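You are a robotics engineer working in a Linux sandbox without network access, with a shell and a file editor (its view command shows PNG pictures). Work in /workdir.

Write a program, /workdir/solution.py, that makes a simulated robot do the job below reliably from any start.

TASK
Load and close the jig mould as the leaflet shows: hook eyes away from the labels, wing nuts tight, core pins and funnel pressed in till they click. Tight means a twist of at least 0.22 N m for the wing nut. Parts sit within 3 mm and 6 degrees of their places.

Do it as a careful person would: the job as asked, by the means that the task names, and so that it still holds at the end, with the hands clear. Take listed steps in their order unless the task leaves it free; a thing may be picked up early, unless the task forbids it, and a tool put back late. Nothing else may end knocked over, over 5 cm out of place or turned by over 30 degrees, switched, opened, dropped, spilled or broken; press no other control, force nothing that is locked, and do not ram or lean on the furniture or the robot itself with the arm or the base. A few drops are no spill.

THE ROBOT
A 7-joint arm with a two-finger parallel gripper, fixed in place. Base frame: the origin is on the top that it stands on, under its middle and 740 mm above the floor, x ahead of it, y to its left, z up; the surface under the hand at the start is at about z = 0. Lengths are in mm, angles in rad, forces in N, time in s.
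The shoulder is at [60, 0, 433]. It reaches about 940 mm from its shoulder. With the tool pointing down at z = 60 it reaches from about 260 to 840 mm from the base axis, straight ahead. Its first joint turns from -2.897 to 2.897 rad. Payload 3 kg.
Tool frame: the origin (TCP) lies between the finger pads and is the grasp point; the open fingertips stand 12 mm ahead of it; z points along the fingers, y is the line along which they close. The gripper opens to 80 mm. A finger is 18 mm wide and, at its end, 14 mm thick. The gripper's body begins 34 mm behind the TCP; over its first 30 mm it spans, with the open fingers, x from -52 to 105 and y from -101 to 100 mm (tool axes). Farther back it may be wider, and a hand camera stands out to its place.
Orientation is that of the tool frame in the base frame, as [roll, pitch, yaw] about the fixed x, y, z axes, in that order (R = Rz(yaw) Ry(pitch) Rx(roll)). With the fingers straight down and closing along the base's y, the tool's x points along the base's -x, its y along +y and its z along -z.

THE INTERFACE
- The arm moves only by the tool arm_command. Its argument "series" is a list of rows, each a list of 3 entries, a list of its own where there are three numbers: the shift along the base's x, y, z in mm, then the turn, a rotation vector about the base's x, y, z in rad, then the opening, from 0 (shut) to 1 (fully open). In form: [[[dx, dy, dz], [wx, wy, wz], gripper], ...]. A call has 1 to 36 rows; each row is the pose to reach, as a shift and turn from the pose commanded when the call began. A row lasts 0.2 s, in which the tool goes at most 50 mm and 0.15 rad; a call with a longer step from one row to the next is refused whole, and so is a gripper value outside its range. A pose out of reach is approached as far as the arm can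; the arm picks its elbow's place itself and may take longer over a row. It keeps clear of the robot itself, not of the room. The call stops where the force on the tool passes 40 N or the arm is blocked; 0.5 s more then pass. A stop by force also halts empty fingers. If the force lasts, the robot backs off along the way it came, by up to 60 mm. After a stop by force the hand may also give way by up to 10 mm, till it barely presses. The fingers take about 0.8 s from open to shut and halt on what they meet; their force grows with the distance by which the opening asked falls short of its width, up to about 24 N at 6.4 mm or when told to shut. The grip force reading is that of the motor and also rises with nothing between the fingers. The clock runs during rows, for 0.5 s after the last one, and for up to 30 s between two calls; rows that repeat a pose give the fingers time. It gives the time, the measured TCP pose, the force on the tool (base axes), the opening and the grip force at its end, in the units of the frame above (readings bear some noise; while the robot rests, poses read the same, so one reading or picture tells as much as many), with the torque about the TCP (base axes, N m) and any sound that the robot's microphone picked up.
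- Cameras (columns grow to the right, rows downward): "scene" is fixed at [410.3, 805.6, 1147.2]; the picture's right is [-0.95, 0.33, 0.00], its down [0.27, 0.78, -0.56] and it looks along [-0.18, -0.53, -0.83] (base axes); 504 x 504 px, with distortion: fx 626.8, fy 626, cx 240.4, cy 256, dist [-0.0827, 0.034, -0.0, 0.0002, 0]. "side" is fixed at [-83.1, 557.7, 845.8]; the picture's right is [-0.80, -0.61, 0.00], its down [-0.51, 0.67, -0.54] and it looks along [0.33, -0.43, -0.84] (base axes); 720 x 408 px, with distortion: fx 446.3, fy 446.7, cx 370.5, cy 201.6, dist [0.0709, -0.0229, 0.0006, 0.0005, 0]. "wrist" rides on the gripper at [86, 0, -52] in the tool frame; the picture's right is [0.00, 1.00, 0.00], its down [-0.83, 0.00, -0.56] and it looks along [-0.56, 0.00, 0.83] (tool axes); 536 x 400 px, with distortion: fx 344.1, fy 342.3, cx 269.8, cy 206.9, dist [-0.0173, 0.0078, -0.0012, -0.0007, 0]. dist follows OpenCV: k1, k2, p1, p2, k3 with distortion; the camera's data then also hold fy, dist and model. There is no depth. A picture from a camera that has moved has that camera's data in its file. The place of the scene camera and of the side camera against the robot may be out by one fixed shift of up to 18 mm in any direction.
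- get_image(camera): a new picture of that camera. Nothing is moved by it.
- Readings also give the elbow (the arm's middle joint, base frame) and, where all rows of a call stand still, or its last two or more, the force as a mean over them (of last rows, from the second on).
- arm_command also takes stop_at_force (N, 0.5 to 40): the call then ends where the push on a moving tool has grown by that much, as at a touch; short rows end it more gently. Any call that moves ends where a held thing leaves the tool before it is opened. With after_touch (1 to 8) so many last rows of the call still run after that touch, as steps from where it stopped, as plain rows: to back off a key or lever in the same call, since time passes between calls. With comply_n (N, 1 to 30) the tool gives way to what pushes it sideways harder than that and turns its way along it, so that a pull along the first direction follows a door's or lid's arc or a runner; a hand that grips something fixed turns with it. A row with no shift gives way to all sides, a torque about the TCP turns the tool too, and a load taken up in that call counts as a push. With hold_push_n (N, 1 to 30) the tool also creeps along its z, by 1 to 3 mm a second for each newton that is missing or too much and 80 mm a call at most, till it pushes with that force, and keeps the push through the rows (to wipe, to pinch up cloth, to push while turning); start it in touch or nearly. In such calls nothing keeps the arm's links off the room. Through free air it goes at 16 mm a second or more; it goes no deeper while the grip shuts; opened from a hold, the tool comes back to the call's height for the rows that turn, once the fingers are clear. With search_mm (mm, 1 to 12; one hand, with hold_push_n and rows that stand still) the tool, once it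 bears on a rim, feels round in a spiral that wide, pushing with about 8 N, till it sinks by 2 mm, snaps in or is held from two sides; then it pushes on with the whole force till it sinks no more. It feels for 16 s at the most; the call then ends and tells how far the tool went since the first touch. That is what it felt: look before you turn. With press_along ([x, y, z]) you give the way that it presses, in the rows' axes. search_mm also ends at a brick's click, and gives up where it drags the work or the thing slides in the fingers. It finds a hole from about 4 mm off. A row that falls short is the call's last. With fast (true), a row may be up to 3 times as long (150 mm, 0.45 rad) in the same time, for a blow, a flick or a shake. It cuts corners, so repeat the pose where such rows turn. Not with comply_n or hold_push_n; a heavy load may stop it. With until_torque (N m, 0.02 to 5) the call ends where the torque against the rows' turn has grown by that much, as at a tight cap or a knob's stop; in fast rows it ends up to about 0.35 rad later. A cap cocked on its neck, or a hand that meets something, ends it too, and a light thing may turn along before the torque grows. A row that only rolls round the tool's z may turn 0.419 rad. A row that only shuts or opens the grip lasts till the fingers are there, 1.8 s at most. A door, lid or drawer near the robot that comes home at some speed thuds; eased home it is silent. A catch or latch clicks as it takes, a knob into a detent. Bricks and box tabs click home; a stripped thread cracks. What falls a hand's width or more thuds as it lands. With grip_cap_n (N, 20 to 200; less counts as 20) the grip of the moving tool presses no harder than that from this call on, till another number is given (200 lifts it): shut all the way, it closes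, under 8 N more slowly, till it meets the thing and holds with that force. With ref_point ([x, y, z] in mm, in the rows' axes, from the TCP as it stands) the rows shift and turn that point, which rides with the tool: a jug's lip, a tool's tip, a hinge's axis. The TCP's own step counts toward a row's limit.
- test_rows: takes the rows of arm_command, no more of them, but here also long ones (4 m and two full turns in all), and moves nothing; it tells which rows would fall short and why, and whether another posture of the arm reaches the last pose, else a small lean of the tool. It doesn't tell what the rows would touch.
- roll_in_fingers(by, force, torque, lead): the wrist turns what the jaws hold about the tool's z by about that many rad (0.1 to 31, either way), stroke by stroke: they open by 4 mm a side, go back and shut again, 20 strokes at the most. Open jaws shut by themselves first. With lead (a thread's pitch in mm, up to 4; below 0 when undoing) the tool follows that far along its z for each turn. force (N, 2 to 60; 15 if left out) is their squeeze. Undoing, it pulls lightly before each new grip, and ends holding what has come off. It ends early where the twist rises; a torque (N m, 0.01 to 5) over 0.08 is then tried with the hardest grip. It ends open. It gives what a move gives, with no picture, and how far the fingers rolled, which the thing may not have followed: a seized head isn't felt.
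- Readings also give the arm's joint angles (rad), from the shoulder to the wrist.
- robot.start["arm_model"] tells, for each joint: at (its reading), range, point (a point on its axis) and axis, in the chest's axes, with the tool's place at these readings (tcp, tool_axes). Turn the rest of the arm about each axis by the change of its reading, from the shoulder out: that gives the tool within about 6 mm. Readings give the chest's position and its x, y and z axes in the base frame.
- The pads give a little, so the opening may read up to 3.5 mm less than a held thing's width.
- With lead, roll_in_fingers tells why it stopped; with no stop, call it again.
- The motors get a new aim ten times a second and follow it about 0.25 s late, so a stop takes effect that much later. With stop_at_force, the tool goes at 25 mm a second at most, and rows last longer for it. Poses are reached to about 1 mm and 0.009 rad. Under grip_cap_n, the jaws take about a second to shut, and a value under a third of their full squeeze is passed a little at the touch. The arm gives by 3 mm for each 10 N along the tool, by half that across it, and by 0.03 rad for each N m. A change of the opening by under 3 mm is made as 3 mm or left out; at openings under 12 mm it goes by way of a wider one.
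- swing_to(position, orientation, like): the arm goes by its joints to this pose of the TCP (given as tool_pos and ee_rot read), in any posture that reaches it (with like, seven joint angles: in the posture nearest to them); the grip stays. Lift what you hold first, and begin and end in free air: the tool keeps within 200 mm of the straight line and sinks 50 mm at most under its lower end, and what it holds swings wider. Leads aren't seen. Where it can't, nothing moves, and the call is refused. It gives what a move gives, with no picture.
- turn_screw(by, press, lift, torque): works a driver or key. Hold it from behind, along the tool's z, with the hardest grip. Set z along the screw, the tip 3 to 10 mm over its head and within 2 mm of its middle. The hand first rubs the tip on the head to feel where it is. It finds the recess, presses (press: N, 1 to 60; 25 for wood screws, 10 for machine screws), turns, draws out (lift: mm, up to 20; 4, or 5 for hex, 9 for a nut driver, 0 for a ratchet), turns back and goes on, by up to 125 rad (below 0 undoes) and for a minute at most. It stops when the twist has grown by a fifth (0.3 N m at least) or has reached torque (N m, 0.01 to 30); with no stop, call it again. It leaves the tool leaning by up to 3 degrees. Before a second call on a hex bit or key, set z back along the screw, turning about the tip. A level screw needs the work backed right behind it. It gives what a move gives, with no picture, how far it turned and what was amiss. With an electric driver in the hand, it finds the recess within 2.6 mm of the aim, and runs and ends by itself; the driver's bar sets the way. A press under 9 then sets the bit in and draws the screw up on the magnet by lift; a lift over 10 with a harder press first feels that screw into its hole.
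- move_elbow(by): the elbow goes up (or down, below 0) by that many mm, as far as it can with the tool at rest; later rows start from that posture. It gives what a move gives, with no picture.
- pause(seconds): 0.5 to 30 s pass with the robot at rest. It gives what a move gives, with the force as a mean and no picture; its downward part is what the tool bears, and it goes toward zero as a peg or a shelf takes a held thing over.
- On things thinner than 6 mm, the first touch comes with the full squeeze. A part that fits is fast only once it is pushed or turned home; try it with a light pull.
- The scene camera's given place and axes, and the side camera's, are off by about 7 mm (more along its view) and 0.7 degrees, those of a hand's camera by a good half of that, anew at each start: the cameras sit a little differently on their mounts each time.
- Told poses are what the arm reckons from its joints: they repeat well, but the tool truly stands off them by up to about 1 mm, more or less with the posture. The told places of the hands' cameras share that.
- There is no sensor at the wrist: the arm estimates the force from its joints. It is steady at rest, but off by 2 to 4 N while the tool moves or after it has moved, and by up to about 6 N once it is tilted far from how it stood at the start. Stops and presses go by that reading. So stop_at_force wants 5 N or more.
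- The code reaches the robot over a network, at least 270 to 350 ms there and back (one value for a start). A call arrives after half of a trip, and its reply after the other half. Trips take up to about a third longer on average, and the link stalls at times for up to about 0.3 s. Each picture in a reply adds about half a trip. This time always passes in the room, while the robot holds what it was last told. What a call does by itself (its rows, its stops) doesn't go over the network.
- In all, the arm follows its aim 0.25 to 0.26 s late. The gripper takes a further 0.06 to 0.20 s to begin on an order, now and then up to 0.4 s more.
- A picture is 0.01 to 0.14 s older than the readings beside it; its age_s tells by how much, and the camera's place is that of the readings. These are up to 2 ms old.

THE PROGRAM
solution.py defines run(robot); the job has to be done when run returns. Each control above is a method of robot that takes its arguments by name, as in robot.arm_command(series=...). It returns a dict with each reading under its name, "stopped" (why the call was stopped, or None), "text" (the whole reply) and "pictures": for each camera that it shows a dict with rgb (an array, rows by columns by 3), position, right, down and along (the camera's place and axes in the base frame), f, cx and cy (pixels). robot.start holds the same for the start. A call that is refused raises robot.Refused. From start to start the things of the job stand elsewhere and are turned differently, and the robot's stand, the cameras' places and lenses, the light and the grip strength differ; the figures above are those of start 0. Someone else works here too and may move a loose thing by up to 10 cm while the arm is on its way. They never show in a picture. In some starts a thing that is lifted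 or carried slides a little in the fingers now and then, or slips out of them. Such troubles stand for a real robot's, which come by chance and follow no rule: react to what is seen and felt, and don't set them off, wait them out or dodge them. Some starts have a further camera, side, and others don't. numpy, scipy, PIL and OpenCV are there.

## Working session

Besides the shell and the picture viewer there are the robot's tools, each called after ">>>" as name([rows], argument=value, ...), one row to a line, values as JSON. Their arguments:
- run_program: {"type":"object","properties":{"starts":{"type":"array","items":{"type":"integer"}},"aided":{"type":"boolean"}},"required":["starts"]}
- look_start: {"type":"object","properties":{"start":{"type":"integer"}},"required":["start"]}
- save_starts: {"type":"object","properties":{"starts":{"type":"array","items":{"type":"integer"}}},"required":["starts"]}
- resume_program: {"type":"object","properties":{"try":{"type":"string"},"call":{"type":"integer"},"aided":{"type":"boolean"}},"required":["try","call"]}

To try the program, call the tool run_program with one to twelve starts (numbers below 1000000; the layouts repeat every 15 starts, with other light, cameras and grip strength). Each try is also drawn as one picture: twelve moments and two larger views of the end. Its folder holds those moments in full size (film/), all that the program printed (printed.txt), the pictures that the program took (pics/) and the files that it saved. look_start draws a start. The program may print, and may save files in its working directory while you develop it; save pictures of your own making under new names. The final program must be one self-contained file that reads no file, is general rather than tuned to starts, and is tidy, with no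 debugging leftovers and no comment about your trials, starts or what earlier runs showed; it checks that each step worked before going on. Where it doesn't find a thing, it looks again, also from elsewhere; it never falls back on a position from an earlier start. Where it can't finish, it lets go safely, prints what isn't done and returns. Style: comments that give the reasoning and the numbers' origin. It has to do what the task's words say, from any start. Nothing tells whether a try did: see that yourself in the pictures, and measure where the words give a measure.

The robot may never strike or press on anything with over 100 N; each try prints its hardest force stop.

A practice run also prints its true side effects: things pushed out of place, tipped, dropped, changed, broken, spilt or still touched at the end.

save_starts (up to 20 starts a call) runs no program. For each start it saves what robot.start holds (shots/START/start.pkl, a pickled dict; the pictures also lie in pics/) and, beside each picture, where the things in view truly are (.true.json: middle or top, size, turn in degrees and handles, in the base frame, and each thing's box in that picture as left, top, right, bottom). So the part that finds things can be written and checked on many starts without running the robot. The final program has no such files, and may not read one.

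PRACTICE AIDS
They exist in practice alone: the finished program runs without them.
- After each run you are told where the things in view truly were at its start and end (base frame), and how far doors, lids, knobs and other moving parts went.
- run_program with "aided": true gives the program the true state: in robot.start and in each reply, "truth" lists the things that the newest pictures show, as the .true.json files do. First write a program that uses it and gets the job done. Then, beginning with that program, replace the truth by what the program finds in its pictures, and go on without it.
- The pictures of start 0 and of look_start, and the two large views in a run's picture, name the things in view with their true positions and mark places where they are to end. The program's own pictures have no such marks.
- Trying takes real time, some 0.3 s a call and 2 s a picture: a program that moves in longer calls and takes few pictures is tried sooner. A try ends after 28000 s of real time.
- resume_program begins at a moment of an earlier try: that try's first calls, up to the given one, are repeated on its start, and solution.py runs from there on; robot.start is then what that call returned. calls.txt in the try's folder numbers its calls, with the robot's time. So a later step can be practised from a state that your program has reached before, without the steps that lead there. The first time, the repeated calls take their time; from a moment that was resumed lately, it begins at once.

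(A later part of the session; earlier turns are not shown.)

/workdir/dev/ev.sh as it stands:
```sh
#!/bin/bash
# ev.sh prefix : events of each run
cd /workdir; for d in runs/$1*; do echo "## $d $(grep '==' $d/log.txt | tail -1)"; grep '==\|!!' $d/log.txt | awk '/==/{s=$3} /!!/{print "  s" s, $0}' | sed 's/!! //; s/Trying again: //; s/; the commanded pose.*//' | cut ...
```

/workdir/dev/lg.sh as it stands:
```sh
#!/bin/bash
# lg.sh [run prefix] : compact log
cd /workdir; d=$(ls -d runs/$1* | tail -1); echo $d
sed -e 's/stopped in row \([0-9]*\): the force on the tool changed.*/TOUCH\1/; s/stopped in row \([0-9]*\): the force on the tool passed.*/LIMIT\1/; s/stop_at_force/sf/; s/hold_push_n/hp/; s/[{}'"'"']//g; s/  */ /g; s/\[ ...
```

>>> run_program(starts=[61,62,63,64,65,66,67,68,69,70,73,74], aided=true)

```text
start 61: the program did not end by itself; ended at 40 s after 33 calls; force stops 0; side effects: none; picture: runs/044_start61/film.png
truly, at the start (base frame, mm): mould base middle [245.0, 65.0, 32.0], turned -90.0 degrees; cavity insert middle [105.0, 227.0, 9.0], turned -86.0 degrees; heavy jig hook middle [102.0, -178.0, 19.0], turned -60.0 degrees; cavity insert middle [376.0, 261.0, 9.0], turned -106.0 degrees; heavy jig hook middle [126.0, -220.0, 19.0], turned -60.0 degrees; cavity insert middle [328.0, 361.0, 9.0], turned -87.0 degrees; heavy jig hook middle [150.0, -262.0, 19.0], turned -60.0 degrees; cavity insert middle [234.0, 242.0, 9.0], turned -93.0 degrees; heavy jig hook middle [174.0, -303.0, 19.0], turned -60.0 degrees; dowel pin middle [361.0, -151.0, 27.0], turned -90.0 degrees; dowel pin middle [361.0, -199.0, 27.0], turned -90.0 degrees; mould cover middle [388.0, 69.0, 16.0], turned -86.0 degrees; thick washer middle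 [217.0, 313.0, 4.0], turned -116.0 degrees; thick washer middle [136.0, 312.0, 4.0], turned -93.0 degrees; wing nut middle [345.0, 434.0, 11.0], turned -39.0 degrees; wing nut middle [431.0, 371.0, 11.0], turned -137.0 degrees
truly, at the end (base frame, mm): mould base middle [245.0, 65.0, 32.0], turned -90.0 degrees; cavity insert middle [105.0, 227.0, 9.0], turned -86.0 degrees; heavy jig hook middle [102.0, -178.0, 19.0], turned -60.0 degrees; cavity insert middle [376.0, 261.0, 9.0], turned -106.0 degrees; heavy jig hook middle [126.0, -220.0, 19.0], turned -60.0 degrees; cavity insert middle [328.0, 361.0, 9.0], turned -87.0 degrees; heavy jig hook middle [150.0, -262.0, 19.0], turned -60.0 degrees; cavity insert middle [234.0, 242.0, 9.0], turned -93.0 degrees; heavy jig hook middle [174.0, -303.0, 19.0], turned -60.0 degrees; dowel pin middle [361.0, -151.0, 27.0], turned -90.0 degrees; dowel pin middle [361.0, -199.0, 27.0], turned -90.0 degrees; mould cover middle [388.0, 69.0, 16.0], turned -86.0 degrees; thick washer middle [217.0, 313.0, 4.0], turned -116.0 degrees; thick washer middle [136.0, 312.0, 4.0], turned -93.0 degrees; wing nut middle [345.0, 434.0, 11.0], turned -39.0 degrees; wing nut middle [431.0, 371.0, 11.0], turned -137.0 degrees

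start 62: the program did not end by itself; ended at 37 s after 31 calls; force stops 0; side effects: none; picture: runs/044_start62/film.png
truly, at the start (base frame, mm): mould base middle [290.0, -56.0, 32.0], turned -135.0 degrees; cavity insert middle [312.0, 174.0, 9.0], turned -152.0 degrees; heavy jig hook middle [205.0, -223.0, 19.0], turned -135.0 degrees; cavity insert middle [516.0, 19.0, 9.0], turned -152.0 degrees; heavy jig hook middle [171.0, -257.0, 19.0], turned -135.0 degrees; cavity insert middle [503.0, 131.0, 9.0], turned -144.0 degrees; heavy jig hook middle [137.0, -291.0, 19.0], turned -135.0 degrees; cavity insert middle [281.0, 100.0, 9.0], turned -157.0 degrees; heavy jig hook middle [103.0, -325.0, 19.0], turned -135.0 degrees; dowel pin middle [285.0, -345.0, 27.0], turned -122.0 degrees; dowel pin middle [259.0, -386.0, 27.0], turned -122.0 degrees; mould cover middle [399.0, -150.0, 16.0], turned -127.0 degrees; thick washer middle [391.0, 232.0, 4.0], turned -106.0 degrees; thick washer middle [550.0, 234.0, 4.0], turned -167.0 degrees; wing nut middle [593.0, 106.0, 11.0], turned -77.0 degrees; wing nut middle [609.0, 221.0, 11.0], turned -131.0 degrees
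truly, at the end (base frame, mm): mould base middle [290.0, -56.0, 32.0], turned -135.0 degrees; cavity insert middle [312.0, 174.0, 9.0], turned -152.0 degrees; heavy jig hook middle [205.0, -223.0, 19.0], turned -135.0 degrees; cavity insert middle [516.0, 19.0, 9.0], turned -152.0 degrees; heavy jig hook middle [171.0, -257.0, 19.0], turned -135.0 degrees; cavity insert middle [503.0, 131.0, 9.0], turned -144.0 degrees; heavy jig hook middle [137.0, -291.0, 19.0], turned -135.0 degrees; cavity insert middle [281.0, 100.0, 9.0], turned -157.0 degrees; heavy jig hook middle [103.0, -325.0, 19.0], turned -135.0 degrees; dowel pin middle [285.0, -345.0, 27.0], turned -122.0 degrees; dowel pin middle [259.0, -386.0, 27.0], turned -122.0 degrees; mould cover middle [399.0, -150.0, 16.0], turned -127.0 degrees; thick washer middle [391.0, 232.0, 4.0], turned -106.0 degrees; thick washer middle [550.0, 234.0, 4.0], turned -167.0 degrees; wing nut middle [593.0, 106.0, 11.0], turned -77.0 degrees; wing nut middle [609.0, 221.0, 11.0], turned -131.0 degrees

start 63: the program ran to its end; ended at 2902 s after 1908 calls; force stops 1, the hardest at 40 N; side effects: none; picture: runs/044_start63/film.png
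truly, at the start (base frame, mm): mould base middle [290.0, -56.0, 32.0], turned -135.0 degrees; cavity insert middle [310.0, 167.0, 9.0], turned -152.0 degrees; heavy jig hook middle [76.0, -175.0, 19.0], turned -117.0 degrees; cavity insert middle [493.0, 44.0, 9.0], turned -124.0 degrees; heavy jig hook middle [54.0, -218.0, 19.0], turned -117.0 degrees; cavity insert middle [511.0, 135.0, 9.0], turned -124.0 degrees; heavy jig hook middle [32.0, -261.0, 19.0], turned -117.0 degrees; cavity insert middle [398.0, 111.0, 9.0], turned -158.0 degrees; heavy jig hook middle [10.0, -303.0, 19.0], turned -117.0 degrees; dowel pin middle [277.0, -299.0, 27.0], turned -111.0 degrees; dowel pin middle [259.0, -344.0, 27.0], turned -111.0 degrees; mould cover middle [454.0, -157.0, 16.0], turned -134.0 degrees; thick washer middle [413.0, 287.0, 4.0], turned -149.0 degrees; thick washer middle [480.0, 225.0, 4.0], turned -124.0 degrees; wing nut middle [611.0, 18.0, 11.0], turned -127.0 degrees; wing nut middle [656.0, 62.0, 11.0], turned -135.0 degrees
truly, at the end (base frame, mm): mould base middle [291.0, -57.0, 32.0], turned -133.0 degrees; cavity insert middle [340.0, -4.0, 27.0], turned -133.0 degrees; cavity insert middle [307.0, -39.0, 27.0], turned -133.0 degrees; heavy jig hook middle [239.0, -106.0, 35.0], turned -132.0 degrees; cavity insert middle [275.0, -74.0, 27.0], turned -133.0 degrees; heavy jig hook middle [337.0, -1.0, 35.0], turned -133.0 degrees; cavity insert middle [241.0, -110.0, 27.0], turned -133.0 degrees; heavy jig hook middle [305.0, -35.0, 35.0], turned -132.0 degrees; dowel pin middle [231.0, -156.0, 34.0], turned 74.0 degrees; dowel pin middle [386.0, 9.0, 34.0], turned -79.0 degrees; mould cover middle [291.0, -57.0, 52.0], turned -133.0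 degrees; thick washer middle [198.0, -125.0, 50.0], turned -59.0 degrees; thick washer middle [354.0, 40.0, 50.0], turned 169.0 degrees; wing nut middle [199.0, -125.0, 64.0], turned -159.0 degrees; wing nut middle [353.0, 39.0, 65.0], turned 133.0 degrees; core pin middle [295.0, -87.0, 49.0], turned 93.0 degrees

start 64: the program did not end by itself; ended at 39 s after 32 calls; force stops 0; side effects: none; picture: runs/044_start64/film.png
truly, at the start (base frame, mm): mould base middle [245.0, 65.0, 32.0], turned -90.0 degrees; cavity insert middle [100.0, 276.0, 9.0], turned -113.0 degrees; heavy jig hook middle [224.0, -165.0, 19.0], turned -104.0 degrees; cavity insert middle [315.0, 228.0, 9.0], turned -92.0 degrees; heavy jig hook middle [212.0, -212.0, 19.0], turned -104.0 degrees; cavity insert middle [259.0, 352.0, 9.0], turned -104.0 degrees; heavy jig hook middle [201.0, -258.0, 19.0], turned -104.0 degrees; cavity insert middle [204.0, 260.0, 9.0], turned -90.0 degrees; heavy jig hook middle [190.0, -305.0, 19.0], turned -104.0 degrees; dowel pin middle [422.0, -194.0, 27.0], turned -118.0 degrees; dowel pin middle [399.0, -236.0, 27.0], turned -118.0 degrees; mould cover middle [358.0, 60.0, 16.0], turned -88.0 degrees; thick washer middle [104.0, 431.0, 4.0], turned -87.0 degrees; thick washer middle [381.0, 349.0, 4.0], turned -110.0 degrees; wing nut middle [290.0, 476.0, 11.0], turned -38.0 degrees; wing nut middle [470.0, 388.0, 11.0], turned -144.0 degrees
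truly, at the end (base frame, mm): mould base middle [245.0, 65.0, 32.0], turned -90.0 degrees; cavity insert middle [100.0, 276.0, 9.0], turned -113.0 degrees; heavy jig hook middle [224.0, -165.0, 19.0], turned -104.0 degrees; cavity insert middle [315.0, 228.0, 9.0], turned -92.0 degrees; heavy jig hook middle [212.0, -212.0, 19.0], turned -104.0 degrees; cavity insert middle [259.0, 352.0, 9.0], turned -104.0 degrees; heavy jig hook middle [201.0, -258.0, 19.0], turned -104.0 degrees; cavity insert middle [204.0, 260.0, 9.0], turned -90.0 degrees; heavy jig hook middle [190.0, -305.0, 19.0], turned -104.0 degrees; dowel pin middle [422.0, -194.0, 27.0], turned -118.0 degrees; dowel pin middle [399.0, -236.0, 27.0], turned -118.0 degrees; mould cover middle [358.0, 60.0, 16.0], turned -88.0 degrees; thick washer middle [104.0, 431.0, 4.0], turned -87.0 degrees; thick washer middle [381.0, 349.0, 4.0], turned -110.0 degrees; wing nut middle [290.0, 476.0, 11.0], turned -38.0 degrees; wing nut middle [470.0, 388.0, 11.0], turned -144.0 degrees

start 65: the program did not end by itself; ended at 38 s after 31 calls; force stops 0; side effects: none; picture: runs/044_start65/film.png
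truly, at the start (base frame, mm): mould base middle [245.0, 65.0, 32.0], turned -90.0 degrees; cavity insert middle [89.0, 290.0, 9.0], turned -120.0 degrees; heavy jig hook middle [154.0, -166.0, 19.0], turned -110.0 degrees; cavity insert middle [389.0, 286.0, 9.0], turned -95.0 degrees; heavy jig hook middle [137.0, -211.0, 19.0], turned -110.0 degrees; cavity insert middle [311.0, 353.0, 9.0], turned -77.0 degrees; heavy jig hook middle [121.0, -256.0, 19.0], turned -110.0 degrees; cavity insert middle [245.0, 277.0, 9.0], turned -118.0 degrees; heavy jig hook middle [105.0, -302.0, 19.0], turned -110.0 degrees; dowel pin middle [451.0, -160.0, 27.0], turned -119.0 degrees; dowel pin middle [428.0, -201.0, 27.0], turned -119.0 degrees; mould cover middle [405.0, 74.0, 16.0], turned -72.0 degrees; thick washer middle [139.0, 352.0, 4.0], turned -81.0 degrees; thick washer middle [172.0, 302.0, 4.0], turned -120.0 degrees; wing nut middle [321.0, 432.0, 11.0], turned -95.0 degrees; wing nut middle [411.0, 417.0, 11.0], turned -107.0 degrees
truly, at the end (base frame, mm): mould base middle [245.0, 65.0, 32.0], turned -90.0 degrees; cavity insert middle [89.0, 290.0, 9.0], turned -120.0 degrees; heavy jig hook middle [154.0, -166.0, 19.0], turned -110.0 degrees; cavity insert middle [389.0, 286.0, 9.0], turned -95.0 degrees; heavy jig hook middle [137.0, -211.0, 19.0], turned -110.0 degrees; cavity insert middle [311.0, 353.0, 9.0], turned -77.0 degrees; heavy jig hook middle [121.0, -256.0, 19.0], turned -110.0 degrees; cavity insert middle [245.0, 277.0, 9.0], turned -118.0 degrees; heavy jig hook middle [105.0, -302.0, 19.0], turned -110.0 degrees; dowel pin middle [451.0, -160.0, 27.0], turned -119.0 degrees; dowel pin middle [428.0, -201.0, 27.0], turned -119.0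 degrees; mould cover middle [405.0, 74.0, 16.0], turned -72.0 degrees; thick washer middle [139.0, 352.0, 4.0], turned -81.0 degrees; thick washer middle [172.0, 302.0, 4.0], turned -120.0 degrees; wing nut middle [321.0, 432.0, 11.0], turned -95.0 degrees; wing nut middle [411.0, 417.0, 11.0], turned -107.0 degrees

start 66: the program did not end by itself; ended at 35 s after 31 calls; force stops 0; side effects: none; picture: runs/044_start66/film.png
truly, at the start (base frame, mm): mould base middle [245.0, -335.0, 32.0], turned -90.0 degrees; cavity insert middle [185.0, -48.0, 9.0], turned -91.0 degrees; heavy jig hook middle [91.0, -550.0, 19.0], turned -78.0 degrees; cavity insert middle [415.0, -170.0, 9.0], turned -117.0 degrees; heavy jig hook middle [101.0, -597.0, 19.0], turned -78.0 degrees; cavity insert middle [358.0, -60.0, 9.0], turned -56.0 degrees; heavy jig hook middle [111.0, -644.0, 19.0], turned -78.0 degrees; cavity insert middle [269.0, -163.0, 9.0], turned -95.0 degrees; heavy jig hook middle [121.0, -691.0, 19.0], turned -78.0 degrees; dowel pin middle [452.0, -564.0, 27.0], turned -117.0 degrees; dowel pin middle [430.0, -607.0, 27.0], turned -117.0 degrees; mould cover middle [439.0, -348.0, 16.0], turned -90.0 degrees; thick washer middle [280.0, -92.0, 4.0], turned -57.0 degrees; thick washer middle [216.0, 30.0, 4.0], turned -123.0 degrees; wing nut middle [298.0, 53.0, 11.0], turned -93.0 degrees; wing nut middle [272.0, -39.0, 11.0], turned -155.0 degrees
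truly, at the end (base frame, mm): mould base middle [245.0, -335.0, 32.0], turned -90.0 degrees; cavity insert middle [185.0, -48.0, 9.0], turned -91.0 degrees; heavy jig hook middle [91.0, -550.0, 19.0], turned -78.0 degrees; cavity insert middle [415.0, -170.0, 9.0], turned -117.0 degrees; heavy jig hook middle [101.0, -597.0, 19.0], turned -78.0 degrees; cavity insert middle [358.0, -60.0, 9.0], turned -56.0 degrees; heavy jig hook middle [111.0, -644.0, 19.0], turned -78.0 degrees; cavity insert middle [269.0, -163.0, 9.0], turned -95.0 degrees; heavy jig hook middle [121.0, -691.0, 19.0], turned -78.0 degrees; dowel pin middle [452.0, -564.0, 27.0], turned -117.0 degrees; dowel pin middle [430.0, -607.0, 27.0], turned -117.0 degrees; mould cover middle [439.0, -348.0, 16.0], turned -90.0 degrees; thick washer middle [280.0, -92.0, 4.0], turned -57.0 degrees; thick washer middle [216.0, 30.0, 4.0], turned -123.0 degrees; wing nut middle [298.0, 53.0, 11.0], turned -93.0 degrees; wing nut middle [272.0, -39.0, 11.0], turned -155.0 degrees

start 67: the program did not end by itself; ended at 37 s after 31 calls; force stops 0; side effects: none; picture: runs/044_start67/film.png
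truly, at the start (base frame, mm): mould base middle [245.0, -335.0, 32.0], turned -90.0 degrees; cavity insert middle [182.0, -32.0, 9.0], turned -95.0 degrees; heavy jig hook middle [93.0, -539.0, 19.0], turned -64.0 degrees; cavity insert middle [391.0, -113.0, 9.0], turned -81.0 degrees; heavy jig hook middle [114.0, -582.0, 19.0], turned -64.0 degrees; cavity insert middle [345.0, -49.0, 9.0], turned -84.0 degrees; heavy jig hook middle [135.0, -625.0, 19.0], turned -64.0 degrees; cavity insert middle [92.0, -219.0, 9.0], turned -69.0 degrees; heavy jig hook middle [157.0, -668.0, 19.0], turned -64.0 degrees; dowel pin middle [372.0, -569.0, 27.0], turned -57.0 degrees; dowel pin middle [398.0, -610.0, 27.0], turned -57.0 degrees; mould cover middle [415.0, -333.0, 16.0], turned -80.0 degrees; thick washer middle [263.0, -92.0, 4.0], turned -66.0 degrees; thick washer middle [258.0, -6.0, 4.0], turned -88.0 degrees; wing nut middle [233.0, 77.0, 11.0], turned -47.0 degrees; wing nut middle [392.0, 68.0, 11.0], turned -155.0 degrees
truly, at the end (base frame, mm): mould base middle [245.0, -335.0, 32.0], turned -90.0 degrees; cavity insert middle [182.0, -32.0, 9.0], turned -95.0 degrees; heavy jig hook middle [93.0, -539.0, 19.0], turned -64.0 degrees; cavity insert middle [391.0, -113.0, 9.0], turned -81.0 degrees; heavy jig hook middle [114.0, -582.0, 19.0], turned -64.0 degrees; cavity insert middle [345.0, -49.0, 9.0], turned -84.0 degrees; heavy jig hook middle [135.0, -625.0, 19.0], turned -64.0 degrees; cavity insert middle [92.0, -219.0, 9.0], turned -69.0 degrees; heavy jig hook middle [157.0, -668.0, 19.0], turned -64.0 degrees; dowel pin middle [372.0, -569.0, 27.0], turned -57.0 degrees; dowel pin middle [398.0, -610.0, 27.0], turned -57.0 degrees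; mould cover middle [415.0, -333.0, 16.0], turned -80.0 degrees; thick washer middle [263.0, -92.0, 4.0], turned -66.0 degrees; thick washer middle [258.0, -6.0, 4.0], turned -88.0 degrees; wing nut middle [233.0, 77.0, 11.0], turned -47.0 degrees; wing nut middle [392.0, 68.0, 11.0], turned -155.0 degrees

start 68: the program did not end by itself; ended at 38 s after 30 calls; force stops 0; side effects: none; picture: runs/044_start68/film.png
truly, at the start (base frame, mm): mould base middle [245.0, 65.0, 32.0], turned -90.0 degrees; cavity insert middle [158.0, 345.0, 9.0], turned -82.0 degrees; heavy jig hook middle [189.0, -125.0, 19.0], turned -82.0 degrees; cavity insert middle [423.0, 246.0, 9.0], turned -79.0 degrees; heavy jig hook middle [195.0, -172.0, 19.0], turned -82.0 degrees; cavity insert middle [381.0, 331.0, 9.0], turned -105.0 degrees; heavy jig hook middle [202.0, -220.0, 19.0], turned -82.0 degrees; cavity insert middle [314.0, 233.0, 9.0], turned -96.0 degrees; heavy jig hook middle [209.0, -267.0, 19.0], turned -82.0 degrees; dowel pin middle [439.0, -187.0, 27.0], turned -117.0 degrees; dowel pin middle [417.0, -230.0, 27.0], turned -117.0 degrees; mould cover middle [360.0, 35.0, 16.0], turned -88.0 degrees; thick washer middle [181.0, 422.0, 4.0], turned -89.0 degrees; thick washer middle [244.0, 422.0, 4.0], turned -86.0 degrees; wing nut middle [297.0, 416.0, 11.0], turned -109.0 degrees; wing nut middle [492.0, 347.0, 11.0], turned -121.0 degrees
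truly, at the end (base frame, mm): mould base middle [245.0, 65.0, 32.0], turned -90.0 degrees; cavity insert middle [158.0, 345.0, 9.0], turned -82.0 degrees; heavy jig hook middle [189.0, -125.0, 19.0], turned -82.0 degrees; cavity insert middle [423.0, 246.0, 9.0], turned -79.0 degrees; heavy jig hook middle [195.0, -172.0, 19.0], turned -82.0 degrees; cavity insert middle [381.0, 331.0, 9.0], turned -105.0 degrees; heavy jig hook middle [202.0, -220.0, 19.0], turned -82.0 degrees; cavity insert middle [314.0, 233.0, 9.0], turned -96.0 degrees; heavy jig hook middle [209.0, -267.0, 19.0], turned -82.0 degrees; dowel pin middle [439.0, -187.0, 27.0], turned -117.0 degrees; dowel pin middle [417.0, -230.0, 27.0], turned -117.0 degrees; mould cover middle [360.0, 35.0, 16.0], turned -88.0 degrees; thick washer middle [181.0, 422.0, 4.0], turned -89.0 degrees; thick washer middle [244.0, 422.0, 4.0], turned -86.0 degrees; wing nut middle [297.0, 416.0, 11.0], turned -109.0 degrees; wing nut middle [492.0, 347.0, 11.0], turned -121.0 degrees

start 69: the program ran to its end; ended at 366 s after 247 calls; force stops 0; side effects: none; picture: runs/044_start69/film.png
truly, at the start (base frame, mm): mould base middle [245.0, -35.0, 32.0], turned -90.0 degrees; cavity insert middle [135.0, 249.0, 9.0], turned -80.0 degrees; heavy jig hook middle [83.0, -195.0, 19.0], turned -82.0 degrees; cavity insert middle [391.0, 157.0, 9.0], turned -72.0 degrees; heavy jig hook middle [90.0, -242.0, 19.0], turned -82.0 degrees; cavity insert middle [349.0, 228.0, 9.0], turned -114.0 degrees; heavy jig hook middle [97.0, -290.0, 19.0], turned -82.0 degrees; cavity insert middle [187.0, 127.0, 9.0], turned -89.0 degrees; heavy jig hook middle [103.0, -337.0, 19.0], turned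 -82.0 degrees; dowel pin middle [418.0, -258.0, 27.0], turned -92.0 degrees; dowel pin middle [416.0, -306.0, 27.0], turned -92.0 degrees; mould cover middle [407.0, -48.0, 16.0], turned -94.0 degrees; thick washer middle [211.0, 258.0, 4.0], turned -76.0 degrees; thick washer middle [283.0, 290.0, 4.0], turned -89.0 degrees; wing nut middle [241.0, 375.0, 11.0], turned -42.0 degrees; wing nut middle [420.0, 344.0, 11.0], turned -85.0 degrees
truly, at the end (base frame, mm): mould base middle [245.0, -35.0, 32.0], turned -90.0 degrees; cavity insert middle [245.0, 37.0, 27.0], turned -90.0 degrees; heavy jig hook middle [83.0, -195.0, 19.0], turned -82.0 degrees; cavity insert middle [245.0, -11.0, 30.0], turned -90.0 degrees; heavy jig hook middle [90.0, -242.0, 19.0], turned -82.0 degrees; cavity insert middle [349.0, 228.0, 9.0], turned -114.0 degrees; heavy jig hook middle [97.0, -290.0, 19.0], turned -82.0 degrees; cavity insert middle [187.0, 127.0, 9.0], turned -89.0 degrees; heavy jig hook middle [103.0, -337.0, 19.0], turned -82.0 degrees; dowel pin middle [418.0, -258.0, 27.0], turned -92.0 degrees; dowel pin middle [416.0, -306.0, 27.0], turned -92.0 degrees; mould cover middle [407.0, -48.0, 16.0], turned -94.0 degrees; thick washer middle [211.0, 258.0, 4.0], turned -76.0 degrees; thick washer middle [283.0, 290.0, 4.0], turned -89.0 degrees; wing nut middle [241.0, 375.0, 11.0], turned -42.0 degrees; wing nut middle [420.0, 344.0, 11.0], turned -85.0 degrees

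start 70: the program did not end by itself; ended at 37 s after 31 calls; force stops 0; side effects: none; picture: runs/044_start70/film.png
truly, at the start (base frame, mm): mould base middle [245.0, 65.0, 32.0], turned -90.0 degrees; cavity insert middle [127.0, 317.0, 9.0], turned -124.0 degrees; heavy jig hook middle [226.0, -147.0, 19.0], turned -102.0 degrees; cavity insert middle [369.0, 272.0, 9.0], turned -104.0 degrees; heavy jig hook middle [216.0, -194.0, 19.0], turned -102.0 degrees; cavity insert middle [314.0, 361.0, 9.0], turned -93.0 degrees; heavy jig hook middle [206.0, -241.0, 19.0], turned -102.0 degrees; cavity insert middle [245.0, 246.0, 9.0], turned -126.0 degrees; heavy jig hook middle [195.0, -288.0, 19.0], turned -102.0 degrees; dowel pin middle [361.0, -186.0, 27.0], turned -82.0 degrees; dowel pin middle [368.0, -233.0, 27.0], turned -82.0 degrees; mould cover middle [413.0, 84.0, 16.0], turned -76.0 degrees; thick washer middle [212.0, 393.0, 4.0], turned -79.0 degrees; thick washer middle [197.0, 347.0, 4.0], turned -73.0 degrees; wing nut middle [272.0, 456.0, 11.0], turned -33.0 degrees; wing nut middle [390.0, 336.0, 11.0], turned -139.0 degrees
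truly, at the end (base frame, mm): mould base middle [245.0, 65.0, 32.0], turned -90.0 degrees; cavity insert middle [127.0, 317.0, 9.0], turned -124.0 degrees; heavy jig hook middle [226.0, -147.0, 19.0], turned -102.0 degrees; cavity insert middle [369.0, 272.0, 9.0], turned -104.0 degrees; heavy jig hook middle [216.0, -194.0, 19.0], turned -102.0 degrees; cavity insert middle [314.0, 361.0, 9.0], turned -93.0 degrees; heavy jig hook middle [206.0, -241.0, 19.0], turned -102.0 degrees; cavity insert middle [245.0, 246.0, 9.0], turned -126.0 degrees; heavy jig hook middle [195.0, -288.0, 19.0], turned -102.0 degrees; dowel pin middle [361.0, -186.0, 27.0], turned -82.0 degrees; dowel pin middle [368.0, -233.0, 27.0], turned -82.0 degrees; mould cover middle [413.0, 84.0, 16.0], turned -76.0 degrees; thick washer middle [212.0, 393.0, 4.0], turned -79.0 degrees; thick washer middle [197.0, 347.0, 4.0], turned -73.0 degrees; wing nut middle [272.0, 456.0, 11.0], turned -33.0 degrees; wing nut middle [390.0, 336.0, 11.0], turned -139.0 degrees

start 73: the program did not end by itself; ended at 38 s after 31 calls; force stops 0; side effects: none; picture: runs/044_start73/film.png
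truly, at the start (base frame, mm): mould base middle [290.0, -56.0, 32.0], turned -135.0 degrees; cavity insert middle [375.0, 249.0, 9.0], turned -97.0 degrees; heavy jig hook middle [114.0, -208.0, 19.0], turned -145.0 degrees; cavity insert middle [524.0, 28.0, 9.0], turned -137.0 degrees; heavy jig hook middle [74.0, -235.0, 19.0], turned -145.0 degrees; cavity insert middle [476.0, 141.0, 9.0], turned -141.0 degrees; heavy jig hook middle [35.0, -263.0, 19.0], turned -145.0 degrees; cavity insert middle [366.0, 133.0, 9.0], turned -141.0 degrees; heavy jig hook middle [-4.0, -290.0, 19.0], turned -145.0 degrees; dowel pin middle [258.0, -376.0, 27.0], turned -155.0 degrees; dowel pin middle [215.0, -396.0, 27.0], turned -155.0 degrees; mould cover middle [400.0, -134.0, 16.0], turned -128.0 degrees; thick washer middle [492.0, 258.0, 4.0], turned -166.0 degrees; thick washer middle [547.0, 104.0, 4.0], turned -140.0 degrees; wing nut middle [534.0, 215.0, 11.0], turned -127.0 degrees; wing nut middle [710.0, 40.0, 11.0], turned 165.0 degrees
truly, at the end (base frame, mm): mould base middle [290.0, -56.0, 32.0], turned -135.0 degrees; cavity insert middle [375.0, 249.0, 9.0], turned -97.0 degrees; heavy jig hook middle [114.0, -208.0, 19.0], turned -145.0 degrees; cavity insert middle [524.0, 28.0, 9.0], turned -137.0 degrees; heavy jig hook middle [74.0, -235.0, 19.0], turned -145.0 degrees; cavity insert middle [476.0, 141.0, 9.0], turned -141.0 degrees; heavy jig hook middle [35.0, -263.0, 19.0], turned -145.0 degrees; cavity insert middle [366.0, 133.0, 9.0], turned -141.0 degrees; heavy jig hook middle [-4.0, -290.0, 19.0], turned -145.0 degrees; dowel pin middle [258.0, -376.0, 27.0], turned -155.0 degrees; dowel pin middle [215.0, -396.0, 27.0], turned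 -155.0 degrees; mould cover middle [400.0, -134.0, 16.0], turned -128.0 degrees; thick washer middle [492.0, 258.0, 4.0], turned -166.0 degrees; thick washer middle [547.0, 104.0, 4.0], turned -140.0 degrees; wing nut middle [534.0, 215.0, 11.0], turned -127.0 degrees; wing nut middle [710.0, 40.0, 11.0], turned 165.0 degrees

start 74: the program did not end by itself; ended at 36 s after 31 calls; force stops 0; side effects: none; picture: runs/044_start74/film.png
truly, at the start (base frame, mm): mould base middle [290.0, -57.0, 32.0], turned -135.0 degrees; cavity insert middle [314.0, 190.0, 9.0], turned -145.0 degrees; heavy jig hook middle [134.0, -251.0, 19.0], turned -124.0 degrees; cavity insert middle [544.0, 5.0, 9.0], turned -131.0 degrees; heavy jig hook middle [107.0, -291.0, 19.0], turned -124.0 degrees; cavity insert middle [542.0, 115.0, 9.0], turned -133.0 degrees; heavy jig hook middle [80.0, -330.0, 19.0], turned -124.0 degrees; cavity insert middle [388.0, 113.0, 9.0], turned -125.0 degrees; heavy jig hook middle [53.0, -370.0, 19.0], turned -124.0 degrees; dowel pin middle [327.0, -294.0, 27.0], turned -124.0 degrees; dowel pin middle [300.0, -335.0, 27.0], turned -124.0 degrees; mould cover middle [443.0, -161.0, 16.0], turned -127.0 degrees; thick washer middle [362.0, 254.0, 4.0], turned -103.0 degrees; thick washer middle [538.0, 188.0, 4.0], turned -121.0 degrees; wing nut middle [670.0, 6.0, 11.0], turned -153.0 degrees; wing nut middle [584.0, 166.0, 11.0], turned -160.0 degrees
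truly, at the end (base frame, mm): mould base middle [290.0, -57.0, 32.0], turned -135.0 degrees; cavity insert middle [314.0, 190.0, 9.0], turned -145.0 degrees; heavy jig hook middle [134.0, -251.0, 19.0], turned -124.0 degrees; cavity insert middle [544.0, 5.0, 9.0], turned -131.0 degrees; heavy jig hook middle [107.0, -291.0, 19.0], turned -124.0 degrees; cavity insert middle [542.0, 115.0, 9.0], turned -133.0 degrees; heavy jig hook middle [80.0, -330.0, 19.0], turned -124.0 degrees; cavity insert middle [388.0, 113.0, 9.0], turned -125.0 degrees; heavy jig hook middle [53.0, -370.0, 19.0], turned -124.0 degrees; dowel pin middle [327.0, -294.0, 27.0], turned -124.0 degrees; dowel pin middle [300.0, -335.0, 27.0], turned -124.0 degrees; mould cover middle [443.0, -161.0, 16.0], turned -127.0 degrees; thick washer middle [362.0, 254.0, 4.0], turned -103.0 degrees; thick washer middle [538.0, 188.0, 4.0], turned -121.0 degrees; wing nut middle [670.0, 6.0, 11.0], turned -153.0 degrees; wing nut middle [584.0, 166.0, 11.0], turned -160.0 degrees
```

```bash
cd /workdir; ls runs/044_start61 | head -20 | tr '\n' ' '; cat runs/044_start61/printed.txt | tail -5; tail -3 runs/044_start61/calls.txt | cut -c1-200; free -m; nproc; dmesg 2>/dev/null | tail -5; dev/ev.sh 044_start6[39]
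```

```text
calls.txt film film.png log.txt pics printed.txt solution.py state_00.pk v001.pkl v002.pkl v003.pkl v004.pkl v005.pkl v006.pkl v007.pkl v008.pkl v009.pkl v010.pkl 31 37.3 s test_rows
32 39.1 s arm_command
33 39.5 s get_image
               total        used        free      shared  buff/cache   available
Mem:            3984         315        3701          13         185        3669
Swap:              0           0           0
2
## runs/044_start63 [1905] == 28 clearing the hand t 2897.9 cpu 192 wall 4548 
  s12 [428] DROP cover at [401.6, -105.0, 117.0] t 687.9 heard: thud
  s12 [428] the arm did not get there: stopped in row 4: the held thing left the tool
  s13 [576] the mould cannot be slid along the table.
  s19 [930] the wing nut does not get tight.
  s19 [1027] the wing nut does not get tight.
  s19 [1125] FAILED Trouble('the wing nut does not get tight') 
  s20 [1196] the wing nut does not get tight.
  s20 [1289] the wing nut does not get tight.
  s20 [1380] FAILED Trouble('the wing nut does not get tight') 
  s21 [1453] the wing nut does not get tight.
  s21 [1550] the wing nut does not get tight.
  s27 [1777] DROP funnel at [233.6, -410.5, 54.3] t 2729.6 
  s27 [1777] the arm did not get there: stopped in row 1: the held thing left the tool
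  s27 [1854] the funnel did not click home.
  s27 [1905] FAILED Lost('no funnel is in sight') 
  s28 [1908] The mould is loaded and closed.
## runs/044_start69 [241] == 28 clearing the hand t 357.2 cpu 58 wall 354 
  s2 [129] the arm did not get there: out of reach.
  s2 [131] FAILED Trouble('the arm did not get there: out of reach') 
  s2 [133] FAILED to empty Trouble('the arm did not get there: out of reach')
  s3 [135] the arm did not get there: out of reach.
  s3 [137] FAILED Trouble('the arm did not get there: out of reach') 
  s3 [139] FAILED to empty Trouble('the arm did not get there: out of reach')
  s4 [141] the arm did not get there: out of reach.
  s4 [143] FAILED Trouble('the arm did not get there: out of reach') 
  s4 [145] FAILED to empty Trouble('the arm did not get there: out of reach')
  s5 [147] the arm did not get there: out of reach.
  s5 [149] FAILED Trouble('the arm did not get there: out of reach') 
  s5 [151] FAILED to empty Trouble('the arm did not get there: out of reach')
  s6 [151] FAILED IndexError('list index out of range') Traceback (most recent call last):
  s6 [153] FAILED to empty Trouble('the arm did not get there: out of reach')
  s7 [153] FAILED IndexError('list index out of range') Traceback (most recent call last):
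  s7 [155] FAILED to empty Trouble('the arm did not get there: out of reach')
  s8 [155] FAILED IndexError('list index out of range') Traceback (most recent call last):
  s8 [157] FAILED to empty Trouble('the arm did not get there: out of reach')
  s10 [159] the arm did not get there: out of reach.
  s10 [161] FAILED Trouble('the arm did not get there: out of reach') 
  s10 [163] FAILED to empty Trouble('the arm did not get there: out of reach')
  s11 [165] the arm did not get there: out of reach.
  s11 [167] FAILED Trouble('the arm did not get there: out of reach') 
  s11 [169] FAILED to empty Trouble('the arm did not get there: out of reach')
  s12 [171] the arm did not get there: out of reach.
  s12 [173] FAILED Trouble('the arm did not get there: out of reach') 
  s12 [175] FAILED to empty Trouble('the arm did not get there: out of reach')
  s13 [175] FAILED IndexError('list index out of range') File "solution.py", line 1498, in persist
  s13 [177] FAILED to empty Trouble('the arm did not get there: out of reach')
  s14 [179] the arm did not get there: out of reach.
  s14 [181] FAILED Trouble('the arm did not get there: out of reach') 
  s14 [183] FAILED to empty Trouble('the arm did not get there: out of reach')
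  s15 [185] the arm did not get there: out of reach.
  s15 [187] FAILED Trouble('the arm did not get there: out of reach') 
  s15 [189] FAILED to empty Trouble('the arm did not get there: out of reach')
  s16 [191] the arm did not get there: out of reach.
  s16 [193] FAILED Trouble('the arm did not get there: out of reach') 
  s16 [195] FAILED to empty Trouble('the arm did not get there: out of reach')
  s17 [195] FAILED ValueError('min() iterable argument is empty') Traceback (most recent call last):
  s17 [197] FAILED to empty Trouble('the arm did not get there: out of reach')
  s18 [199] the arm did not get there: out of reach.
  s18 [201] FAILED Trouble('the arm did not get there: out of reach') 
  s18 [203] FAILED to empty Trouble('the arm did not get there: out of reach')
  s19 [203] FAILED ValueError('min() iterable argument is empty') Traceback (most recent call last):
  s19 [205] FAILED to empty Trouble('the arm did not get there: out of reach')
  s20 [205] FAILED ValueError('min() iterable argument is empty') Traceback (most recent call last):
  s20 [207] FAILED to empty Trouble('the arm did not get there: out of reach')
  s21 [207] FAILED ValueError('min() iterable argument is empty') Traceback (most recent call last):
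  s21 [209] FAILED to empty Trouble('the arm did not get there: out of reach')
  s22 [209] FAILED IndexError('list index out of range') persist
  s22 [211] FAILED to empty Trouble('the arm did not get there: out of reach')
  s23 [213] the arm did not get there: out of reach.
  s23 [215] FAILED Trouble('the arm did not get there: out of reach') 
  s23 [217] FAILED to empty Trouble('the arm did not get there: out of reach')
  s24 [219] the arm did not get there: out of reach.
  s24 [221] FAILED Trouble('the arm did not get there: out of reach') 
  s24 [223] FAILED to empty Trouble('the arm did not get there: out of reach')
  s25 [225] the arm did not get there: out of reach.
  s25 [227] FAILED Trouble('the arm did not get there: out of reach') 
  s25 [229] FAILED to empty Trouble('the arm did not get there: out of reach')
  s26 [231] the arm did not get there: out of reach.
  s26 [233] FAILED Trouble('the arm did not get there: out of reach') 
  s26 [235] FAILED to empty Trouble('the arm did not get there: out of reach')
  s27 [237] the arm did not get there: out of reach.
  s27 [239] FAILED Trouble('the arm did not get there: out of reach') 
  s27 [241] FAILED to empty Trouble('the arm did not get there: out of reach')
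  s28 [247] The mould is loaded and closed.
```

```bash
cd /workdir; W=170 dev/lg.sh 044_start69 | sed -n '/== 2 /,/== 3 /p' | tail -22 | head -18; W=150 dev/lg.sh 044_start63 | sed -n '/== 13 /,/== 14 /p' | head -24;  W=150 dev/lg.sh 044_start63 | sed -n '/== 18 /,/does not get/p' | grep -v "mould 0\|held 0" | tail -42
```

```text
[107] v26 measure blue insert True err [-0. 0.6 -0.] 0.6
[108] cmd sf: 7 z 23.4 F [1.1, -0.2, 0.1] T 0.21 w 48.5 
[109] picked blue insert [0. 25. 23.5 -180. 0. -90.] w 31.5 q [-0.51 0.92 0.64 2.38 -1.67 0.5 1.27]
[114] v27 held 0.92 [-0.1 -0.2 0. -0.2 -0.2 -0.4] err [0.5 -0.1 -0.7] 0.6
[114] v27 mould 0.81 [245.22 -35.02 -0.57] -89.48
[115] cmd z 104.8 F [2.0, 0.3, -1.2] T 0.06 w 31.5 out of reach, approached as fa
[118] v28 held 0.92 [-0.1 -0.2 -0. -0.3 -0.3 -0.5] err [-0. -0.9 -0.7] 0.6
[118] v28 mould 0.74 [245.28 -35.37 -0.64] -89.6
[121] cmd sf: 6 z 44.5 F [0.4, -0.4, -1.0] T 0.25 w 31.5 TOUCH10
[122] cmd hp: 12 z 43.1 F [2.2, -0.9, 9.5] T 0.32 w 31.5 
[123] v29 held 0.9 [-0.2 -0.1 -0.1 -0.5 0.9 -0.4] err [0.5 -0.3 -0.9] 0.1
[123] let go at 3.7
[128] cmd z 68.2 F [0.8, -0.6, -0.3] T -0.11 w 11.6 out of reach, approached as fa
[129] cmd z 68.2 F [0.7, -0.6, -0.3] T -0.12 w 11.6 out of reach, approached as fa
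[129] !! Trying again: the arm did not get there: out of reach.
[130] cmd z 70.6 F [1.2, -1.4, -0.9] T 0.0 w 11.6 out of reach, approached as fa
[131] cmd z 70.6 F [1.1, -1.4, -0.9] T 0.01 w 11.6 out of reach, approached as fa
[131] !! FAILED Trouble(the arm did not get there: out of reach) 
[509] == 13 drawing the mould out t 806.4 cpu 90 wall 886 
[509] draw to [328.05 -95.63]
[513] swing [-0.035, 0.337, -0.047, 2.784, 0.56, 0.026, -2.211]
[514] swing [-0.232, 0.326, -0.002, 2.813, -0.065, 0.002, -1.744]
[515] swing [-0.403, 0.337, 0.045, 2.782, -0.576, 0.028, -1.356]
[519] v88 mould 0.86 [288.92 -56.66 0.07] -134.98
[521] cmd sf: 7 z 63.2 F [0.5, -0.4, 0.8] T 0.01 w 55.8 
[523] cmd z 63.5 F [-12.8, 12.1, 7.4] T 0.04 w 31.9 
[527] v89 mould 0.72 [322.01 -88.83 0.24] -135.08
[531] v90 mould 0.73 [322.01 -88.61 0.5] -134.98
[533] cmd sf: 7 z 64.3 F [0.8, 0.0, 0.8] T 0.21 w 55.8 
[535] cmd z 64.7 F [-10.5, 11.3, 1.3] T -0.01 w 31.9 
[539] v91 mould 0.72 [322.68 -89.62 0.52] -134.95
[543] v92 mould 0.72 [322.53 -89.64 0.54] -134.86
[546] cmd sf: 7 z 64.5 F [1.7, 0.9, 0.7] T 0.15 w 55.8 
[548] cmd z 64.4 F [-8.5, 11.1, 2.3] T -0.21 w 31.9 
[552] v93 mould 0.72 [322.61 -89.58 0.59] -134.91
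[556] v94 mould 0.7 [322.55 -89.59 0.54] -134.87
[558] cmd sf: 7 z 63.5 F [0.8, -1.1, 2.7] T -0.08 w 55.8 
[560] cmd z 63.9 F [-10.0, 13.8, 6.1] T 0.14 w 31.9 
[564] v95 mould 0.69 [322.47 -89.65 0.64] -134.84
[568] v96 mould 0.67 [322.55 -89.54 0.61] -134.79
[570] cmd sf: 7 z 63.9 F [1.5, -1.7, 0.1] T 0.23 w 55.8 
[572] cmd z 63.7 F [-10.9, 12.2, 1.9] T 0.1 w 31.9 
[819] stroke 1.6 borne -0.02 w 15.0
[824] stroke 1.6 borne 0.04 w 38.0
[829] stroke 1.6 borne 0.06 w 15.0
[830] v129 nut gap 3.98 -103 err [-0.8 -0.1 0.3] -0.6
[834] stroke 1.6 borne -0.13 w 37.1
[839] stroke 1.6 borne 0.17 w 15.0
[840] v130 nut gap 3.41 -102 err [-0.7 -1. 1.] -179.7
[844] stroke 1.6 borne 0.05 w 37.1
[849] stroke 1.6 borne -0.02 w 15.0
[854] stroke 1.6 borne 0.11 w 37.1
[859] stroke 1.6 borne -0.04 w 15.0
[860] v131 nut gap 2.15 -102 err [-0.5 -1.3 0.9] 179.6
[865] stroke 1.6 borne -0.02 w 37.1
[870] stroke 1.6 borne 0.17 w 15.0
[871] v132 nut gap 1.36 -102 err [-0.5 -0.3 -0.2] -0.3
[876] stroke 1.6 borne 0.04 w 37.1
[877] v133 nut gap 1.18 -13 err [-0.7 -1.1 0.7] -179.7
[882] stroke 1.6 borne -0.02 w 15.0
[883] v134 nut gap 0.64 -102 err [-0.6 -0.7 0.2] 179.8
[888] stroke 1.6 borne 0.08 w 37.1
[889] v135 nut gap 0.51 -12 err [-0.7 -1.4 0.1] 0.2
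[894] stroke 1.6 borne 0.02 w 14.8
[895] v136 nut gap 0.29 -102 err [-0.7 -1.4 0.9] 0.1
[899] cmd until_torque: 0.45 z 69.5 F [-2.0, -1.8, 3.3] T -0.25 w 37.1 stopped in row 7: the torque grew by the amount asked; the c
[900] stroke 1.6 borne -0.32 w 37.1
[901] v137 nut gap -0.18 -133 err [-1.2 -1.2 0.4] -0.2
[905] cmd until_torque: 0.45 z 69.5 F [1.5, -1.6, 3.0] T -0.16 w 14.2 stopped in row 4: the torque grew by the amount asked; the c
[906] stroke 2.4 borne 0.04 w 14.6
[907] v138 nut gap -0.29 46 err [-1.3 -0.9 0.2] 179.5
[910] cmd until_torque: 0.45 z 69.6 F [1.5, -0.4, 5.6] T 0.07 w 14.2 stopped in row 7: the torque grew by the amount asked; the c
[911] stroke 2.4 borne 0.20 w 14.6
[912] v139 nut gap -0.83 40 err [-1.1 -1.6 -0.5] -176.5
[916] cmd until_torque: 0.45 z 69.9 F [1.9, 0.1, 1.6] T -0.13 w 14.2 stopped in row 6: the torque grew by the amount asked; the c
[917] stroke 2.4 borne 0.01 w 15.0
[918] v140 nut gap -0.16 36 err [-1.4 -1.3 -0.1] 179.4
[922] cmd until_torque: 0.45 z 69.5 F [-0.5, -1.2, 1.6] T -0.1 w 14.2 stopped in row 6: the torque grew by the amount asked; the c
[923] stroke 2.4 borne 0.00 w 15.0
[924] v141 nut gap -0.14 36 err [-1.6 -1.5 0.] -179.7
[928] cmd until_torque: 0.45 z 69.3 F [-0.9, 1.2, 3.2] T 0.19 w 14.2 stopped in row 7: the torque grew by the amount asked; the c
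[929] stroke 2.4 borne 0.20 w 15.0
[930] v142 nut gap -0.99 32 err [-1.6 -1.5 -0.8] 176.2
[930] !! Trying again: the wing nut does not get tight.
```

```bash
cd /workdir; W=150 dev/lg.sh 044_start63 | sed -n '/== 26 /,$p' | grep -v "mould 0\|swing" | cut -c1-140; W=150 dev/lg.sh 044_start63 | grep "==" | awk '{printf "%s:%s/%s ", $3,$(NF-4),$NF}'; W=150 dev/lg.sh 044_start63 | sed -n '/== 12 /,/DROP/p' | tail -5
```

```text
[1736] == 26 core pin 4 t 2659.0 cpu 182 wall 4268 
[1742] v287 measure core pin True 
[1744] v288 measure core pin True 
[1746] cmd sf: 7 z 32.3 F [1.1, -0.8, 2.1] T 0.16 w 27.8 
[1747] picked core pin [0. 0. 14.5 180. 0. 90.] w 12.7 q [-1.31 0.69 -0. 2.47 -0.07 -0.01 0.32]
[1753] v289 held 0.78 [0. -0.1 -0.6 0. -0.1 -0.] 
[1756] v290 held 0.65 [-0.2 -0.1 -0.5 0. -0.2 -0.] 
[1759] cmd sf: 6 z 64.5 F [0.9, -0.6, 1.6] T 0.14 w 12.7 TOUCH8
[1760] cmd hp: 20, search_mm: 4 z 60.4 F [0.8, -0.8, 3.3] T 0.17 w 12.7 stopped in row 5: it sank and bears again, or is held from t heard: 
[1761] cmd hp: 18 z 60.4 F [0.3, -1.3, 16.5] T 0.16 w 12.7 
[1761] let go at -0.0
[1764] == 27 the funnel t 2708.6 cpu 183 wall 4373 
[1770] v291 measure funnel True 
[1772] v292 measure funnel True 
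[1774] cmd sf: 7 z 35.1 F [0.7, -0.5, 2.5] T 0.29 w 45.8 
[1775] picked funnel [0. 0. 17. 180. 0. 112.5] w 29.4 q [-1.2 0.69 0. 2.42 -0.13 0.03 0.11]
[1777] cmd z 54.4 F [1.4, -0.7, 1.1] T -0.01 w 0.0 stopped in row 1: the held thing left the tool; the commande left the tool; the commanded
[1777] !! DROP funnel at [233.6, -410.5, 54.3] t 2729.6 
[1777] !! Trying again: the arm did not get there: stopped in row 1: the held thing left the tool; the commanded pose is now the measured on
[1828] survey 13 views; mount [0.4 0.8 3.6 -0.3 -0.2 0.2] strangers 20 cpu 187
[1828] mould base 290,-58,-133; leaflet 503,-237,-136; rack 38,-244,-119; funnel 232,-411,0
[1828] == 27 the funnel t 2793.8 cpu 187 wall 4435 
[1832] v307 measure funnel True 
[1834] v308 measure funnel True 
[1836] cmd sf: 7 z 34.7 F [0.1, -1.9, 3.6] T 0.17 w 46.0 
[1837] picked funnel [0. 0. 17. 180. 0. 112.5] w 29.2 q [-1.25 0.7 0.02 2.41 -0.3 0.04 0.24]
[1843] v309 held 0.98 [0.5 -0. -0.4 -0. -0.1 -0.] 
[1846] v310 held 0.99 [0.7 -0. -0.5 -0. -0.1 -0.] 
[1849] cmd sf: 6 z 92.8 F [0.4, -1.4, 1.5] T 0.16 w 29.2 TOUCH5
[1850] cmd hp: 20, search_mm: 4 z 84.8 F [0.6, -0.6, 2.8] T 0.13 w 29.2 stopped in row 5: it sank and bears again, or is held from t heard: 
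[1851] cmd hp: 18 z 84.8 F [-0.3, -1.6, 19.2] T 0.11 w 29.2 
[1851] let go at 3.1
[1854] !! Trying again: the funnel did not click home.
[1905] survey 13 views; mount [0.4 0.8 3.6 -0.3 -0.2 0.2] strangers 20 cpu 192
[1905] mould base 290,-58,-133; leaflet 503,-237,-136; rack 38,-244,-119
[1905] == 27 the funnel t 2897.9 cpu 192 wall 4548 
[1905] !! FAILED Lost(no funnel is in sight) 
[1905] == 28 clearing the hand t 2897.9 cpu 192 wall 4548 
[1908] !! The mould is loaded and closed.
0:cpu/22:51 1:72.7/175 2:152.6/237 3:207.3/285 4:262.7/335 5:320.0/388 6:363.1/430 7:407.1/471 8:473.0/545 9:509.5/581 10:546.2/604 11:610.1/679 12:662.6/742 12:758.6/823 13:806.4/886 13:949.2/1070 14:949.2/1070 15:985.8/1102 16:1024.1/1141 17:1062.6/1207 18:1157.2/1434 19:1204.4/1497 19:1506.5/2040 19:1645.6/2214 20:1743.4/2409 20:1907.0/2758 20:2035.3/2975 21:2126.8/3162 21:2268.3/3393 21:2410.7/3683 22:2487.9/3876 23:2509.3/3941 24:2561.8/4050 25:2609.3/4153 26:2659.0/4268 27:2708.6/4373 27:2793.8/4435 27:2897.9/4548 28:2897.9/4548 [1772] v292 measure funnel True 
[1774] cmd sf: 7 z 35.1 F [0.7, -0.5, 2.5] T 0.29 w 45.8 
[1775] picked funnel [0. 0. 17. 180. 0. 112.5] w 29.4 q [-1.2 0.69 0. 2.42 -0.13 0.03 0.11]
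[1777] cmd z 54.4 F [1.4, -0.7, 1.1] T -0.01 w 0.0 stopped in row 1: the held thing left the tool; the commande left the tool; the commanded p
[1777] !! DROP funnel at [233.6, -410.5, 54.3] t 2729.6 
```

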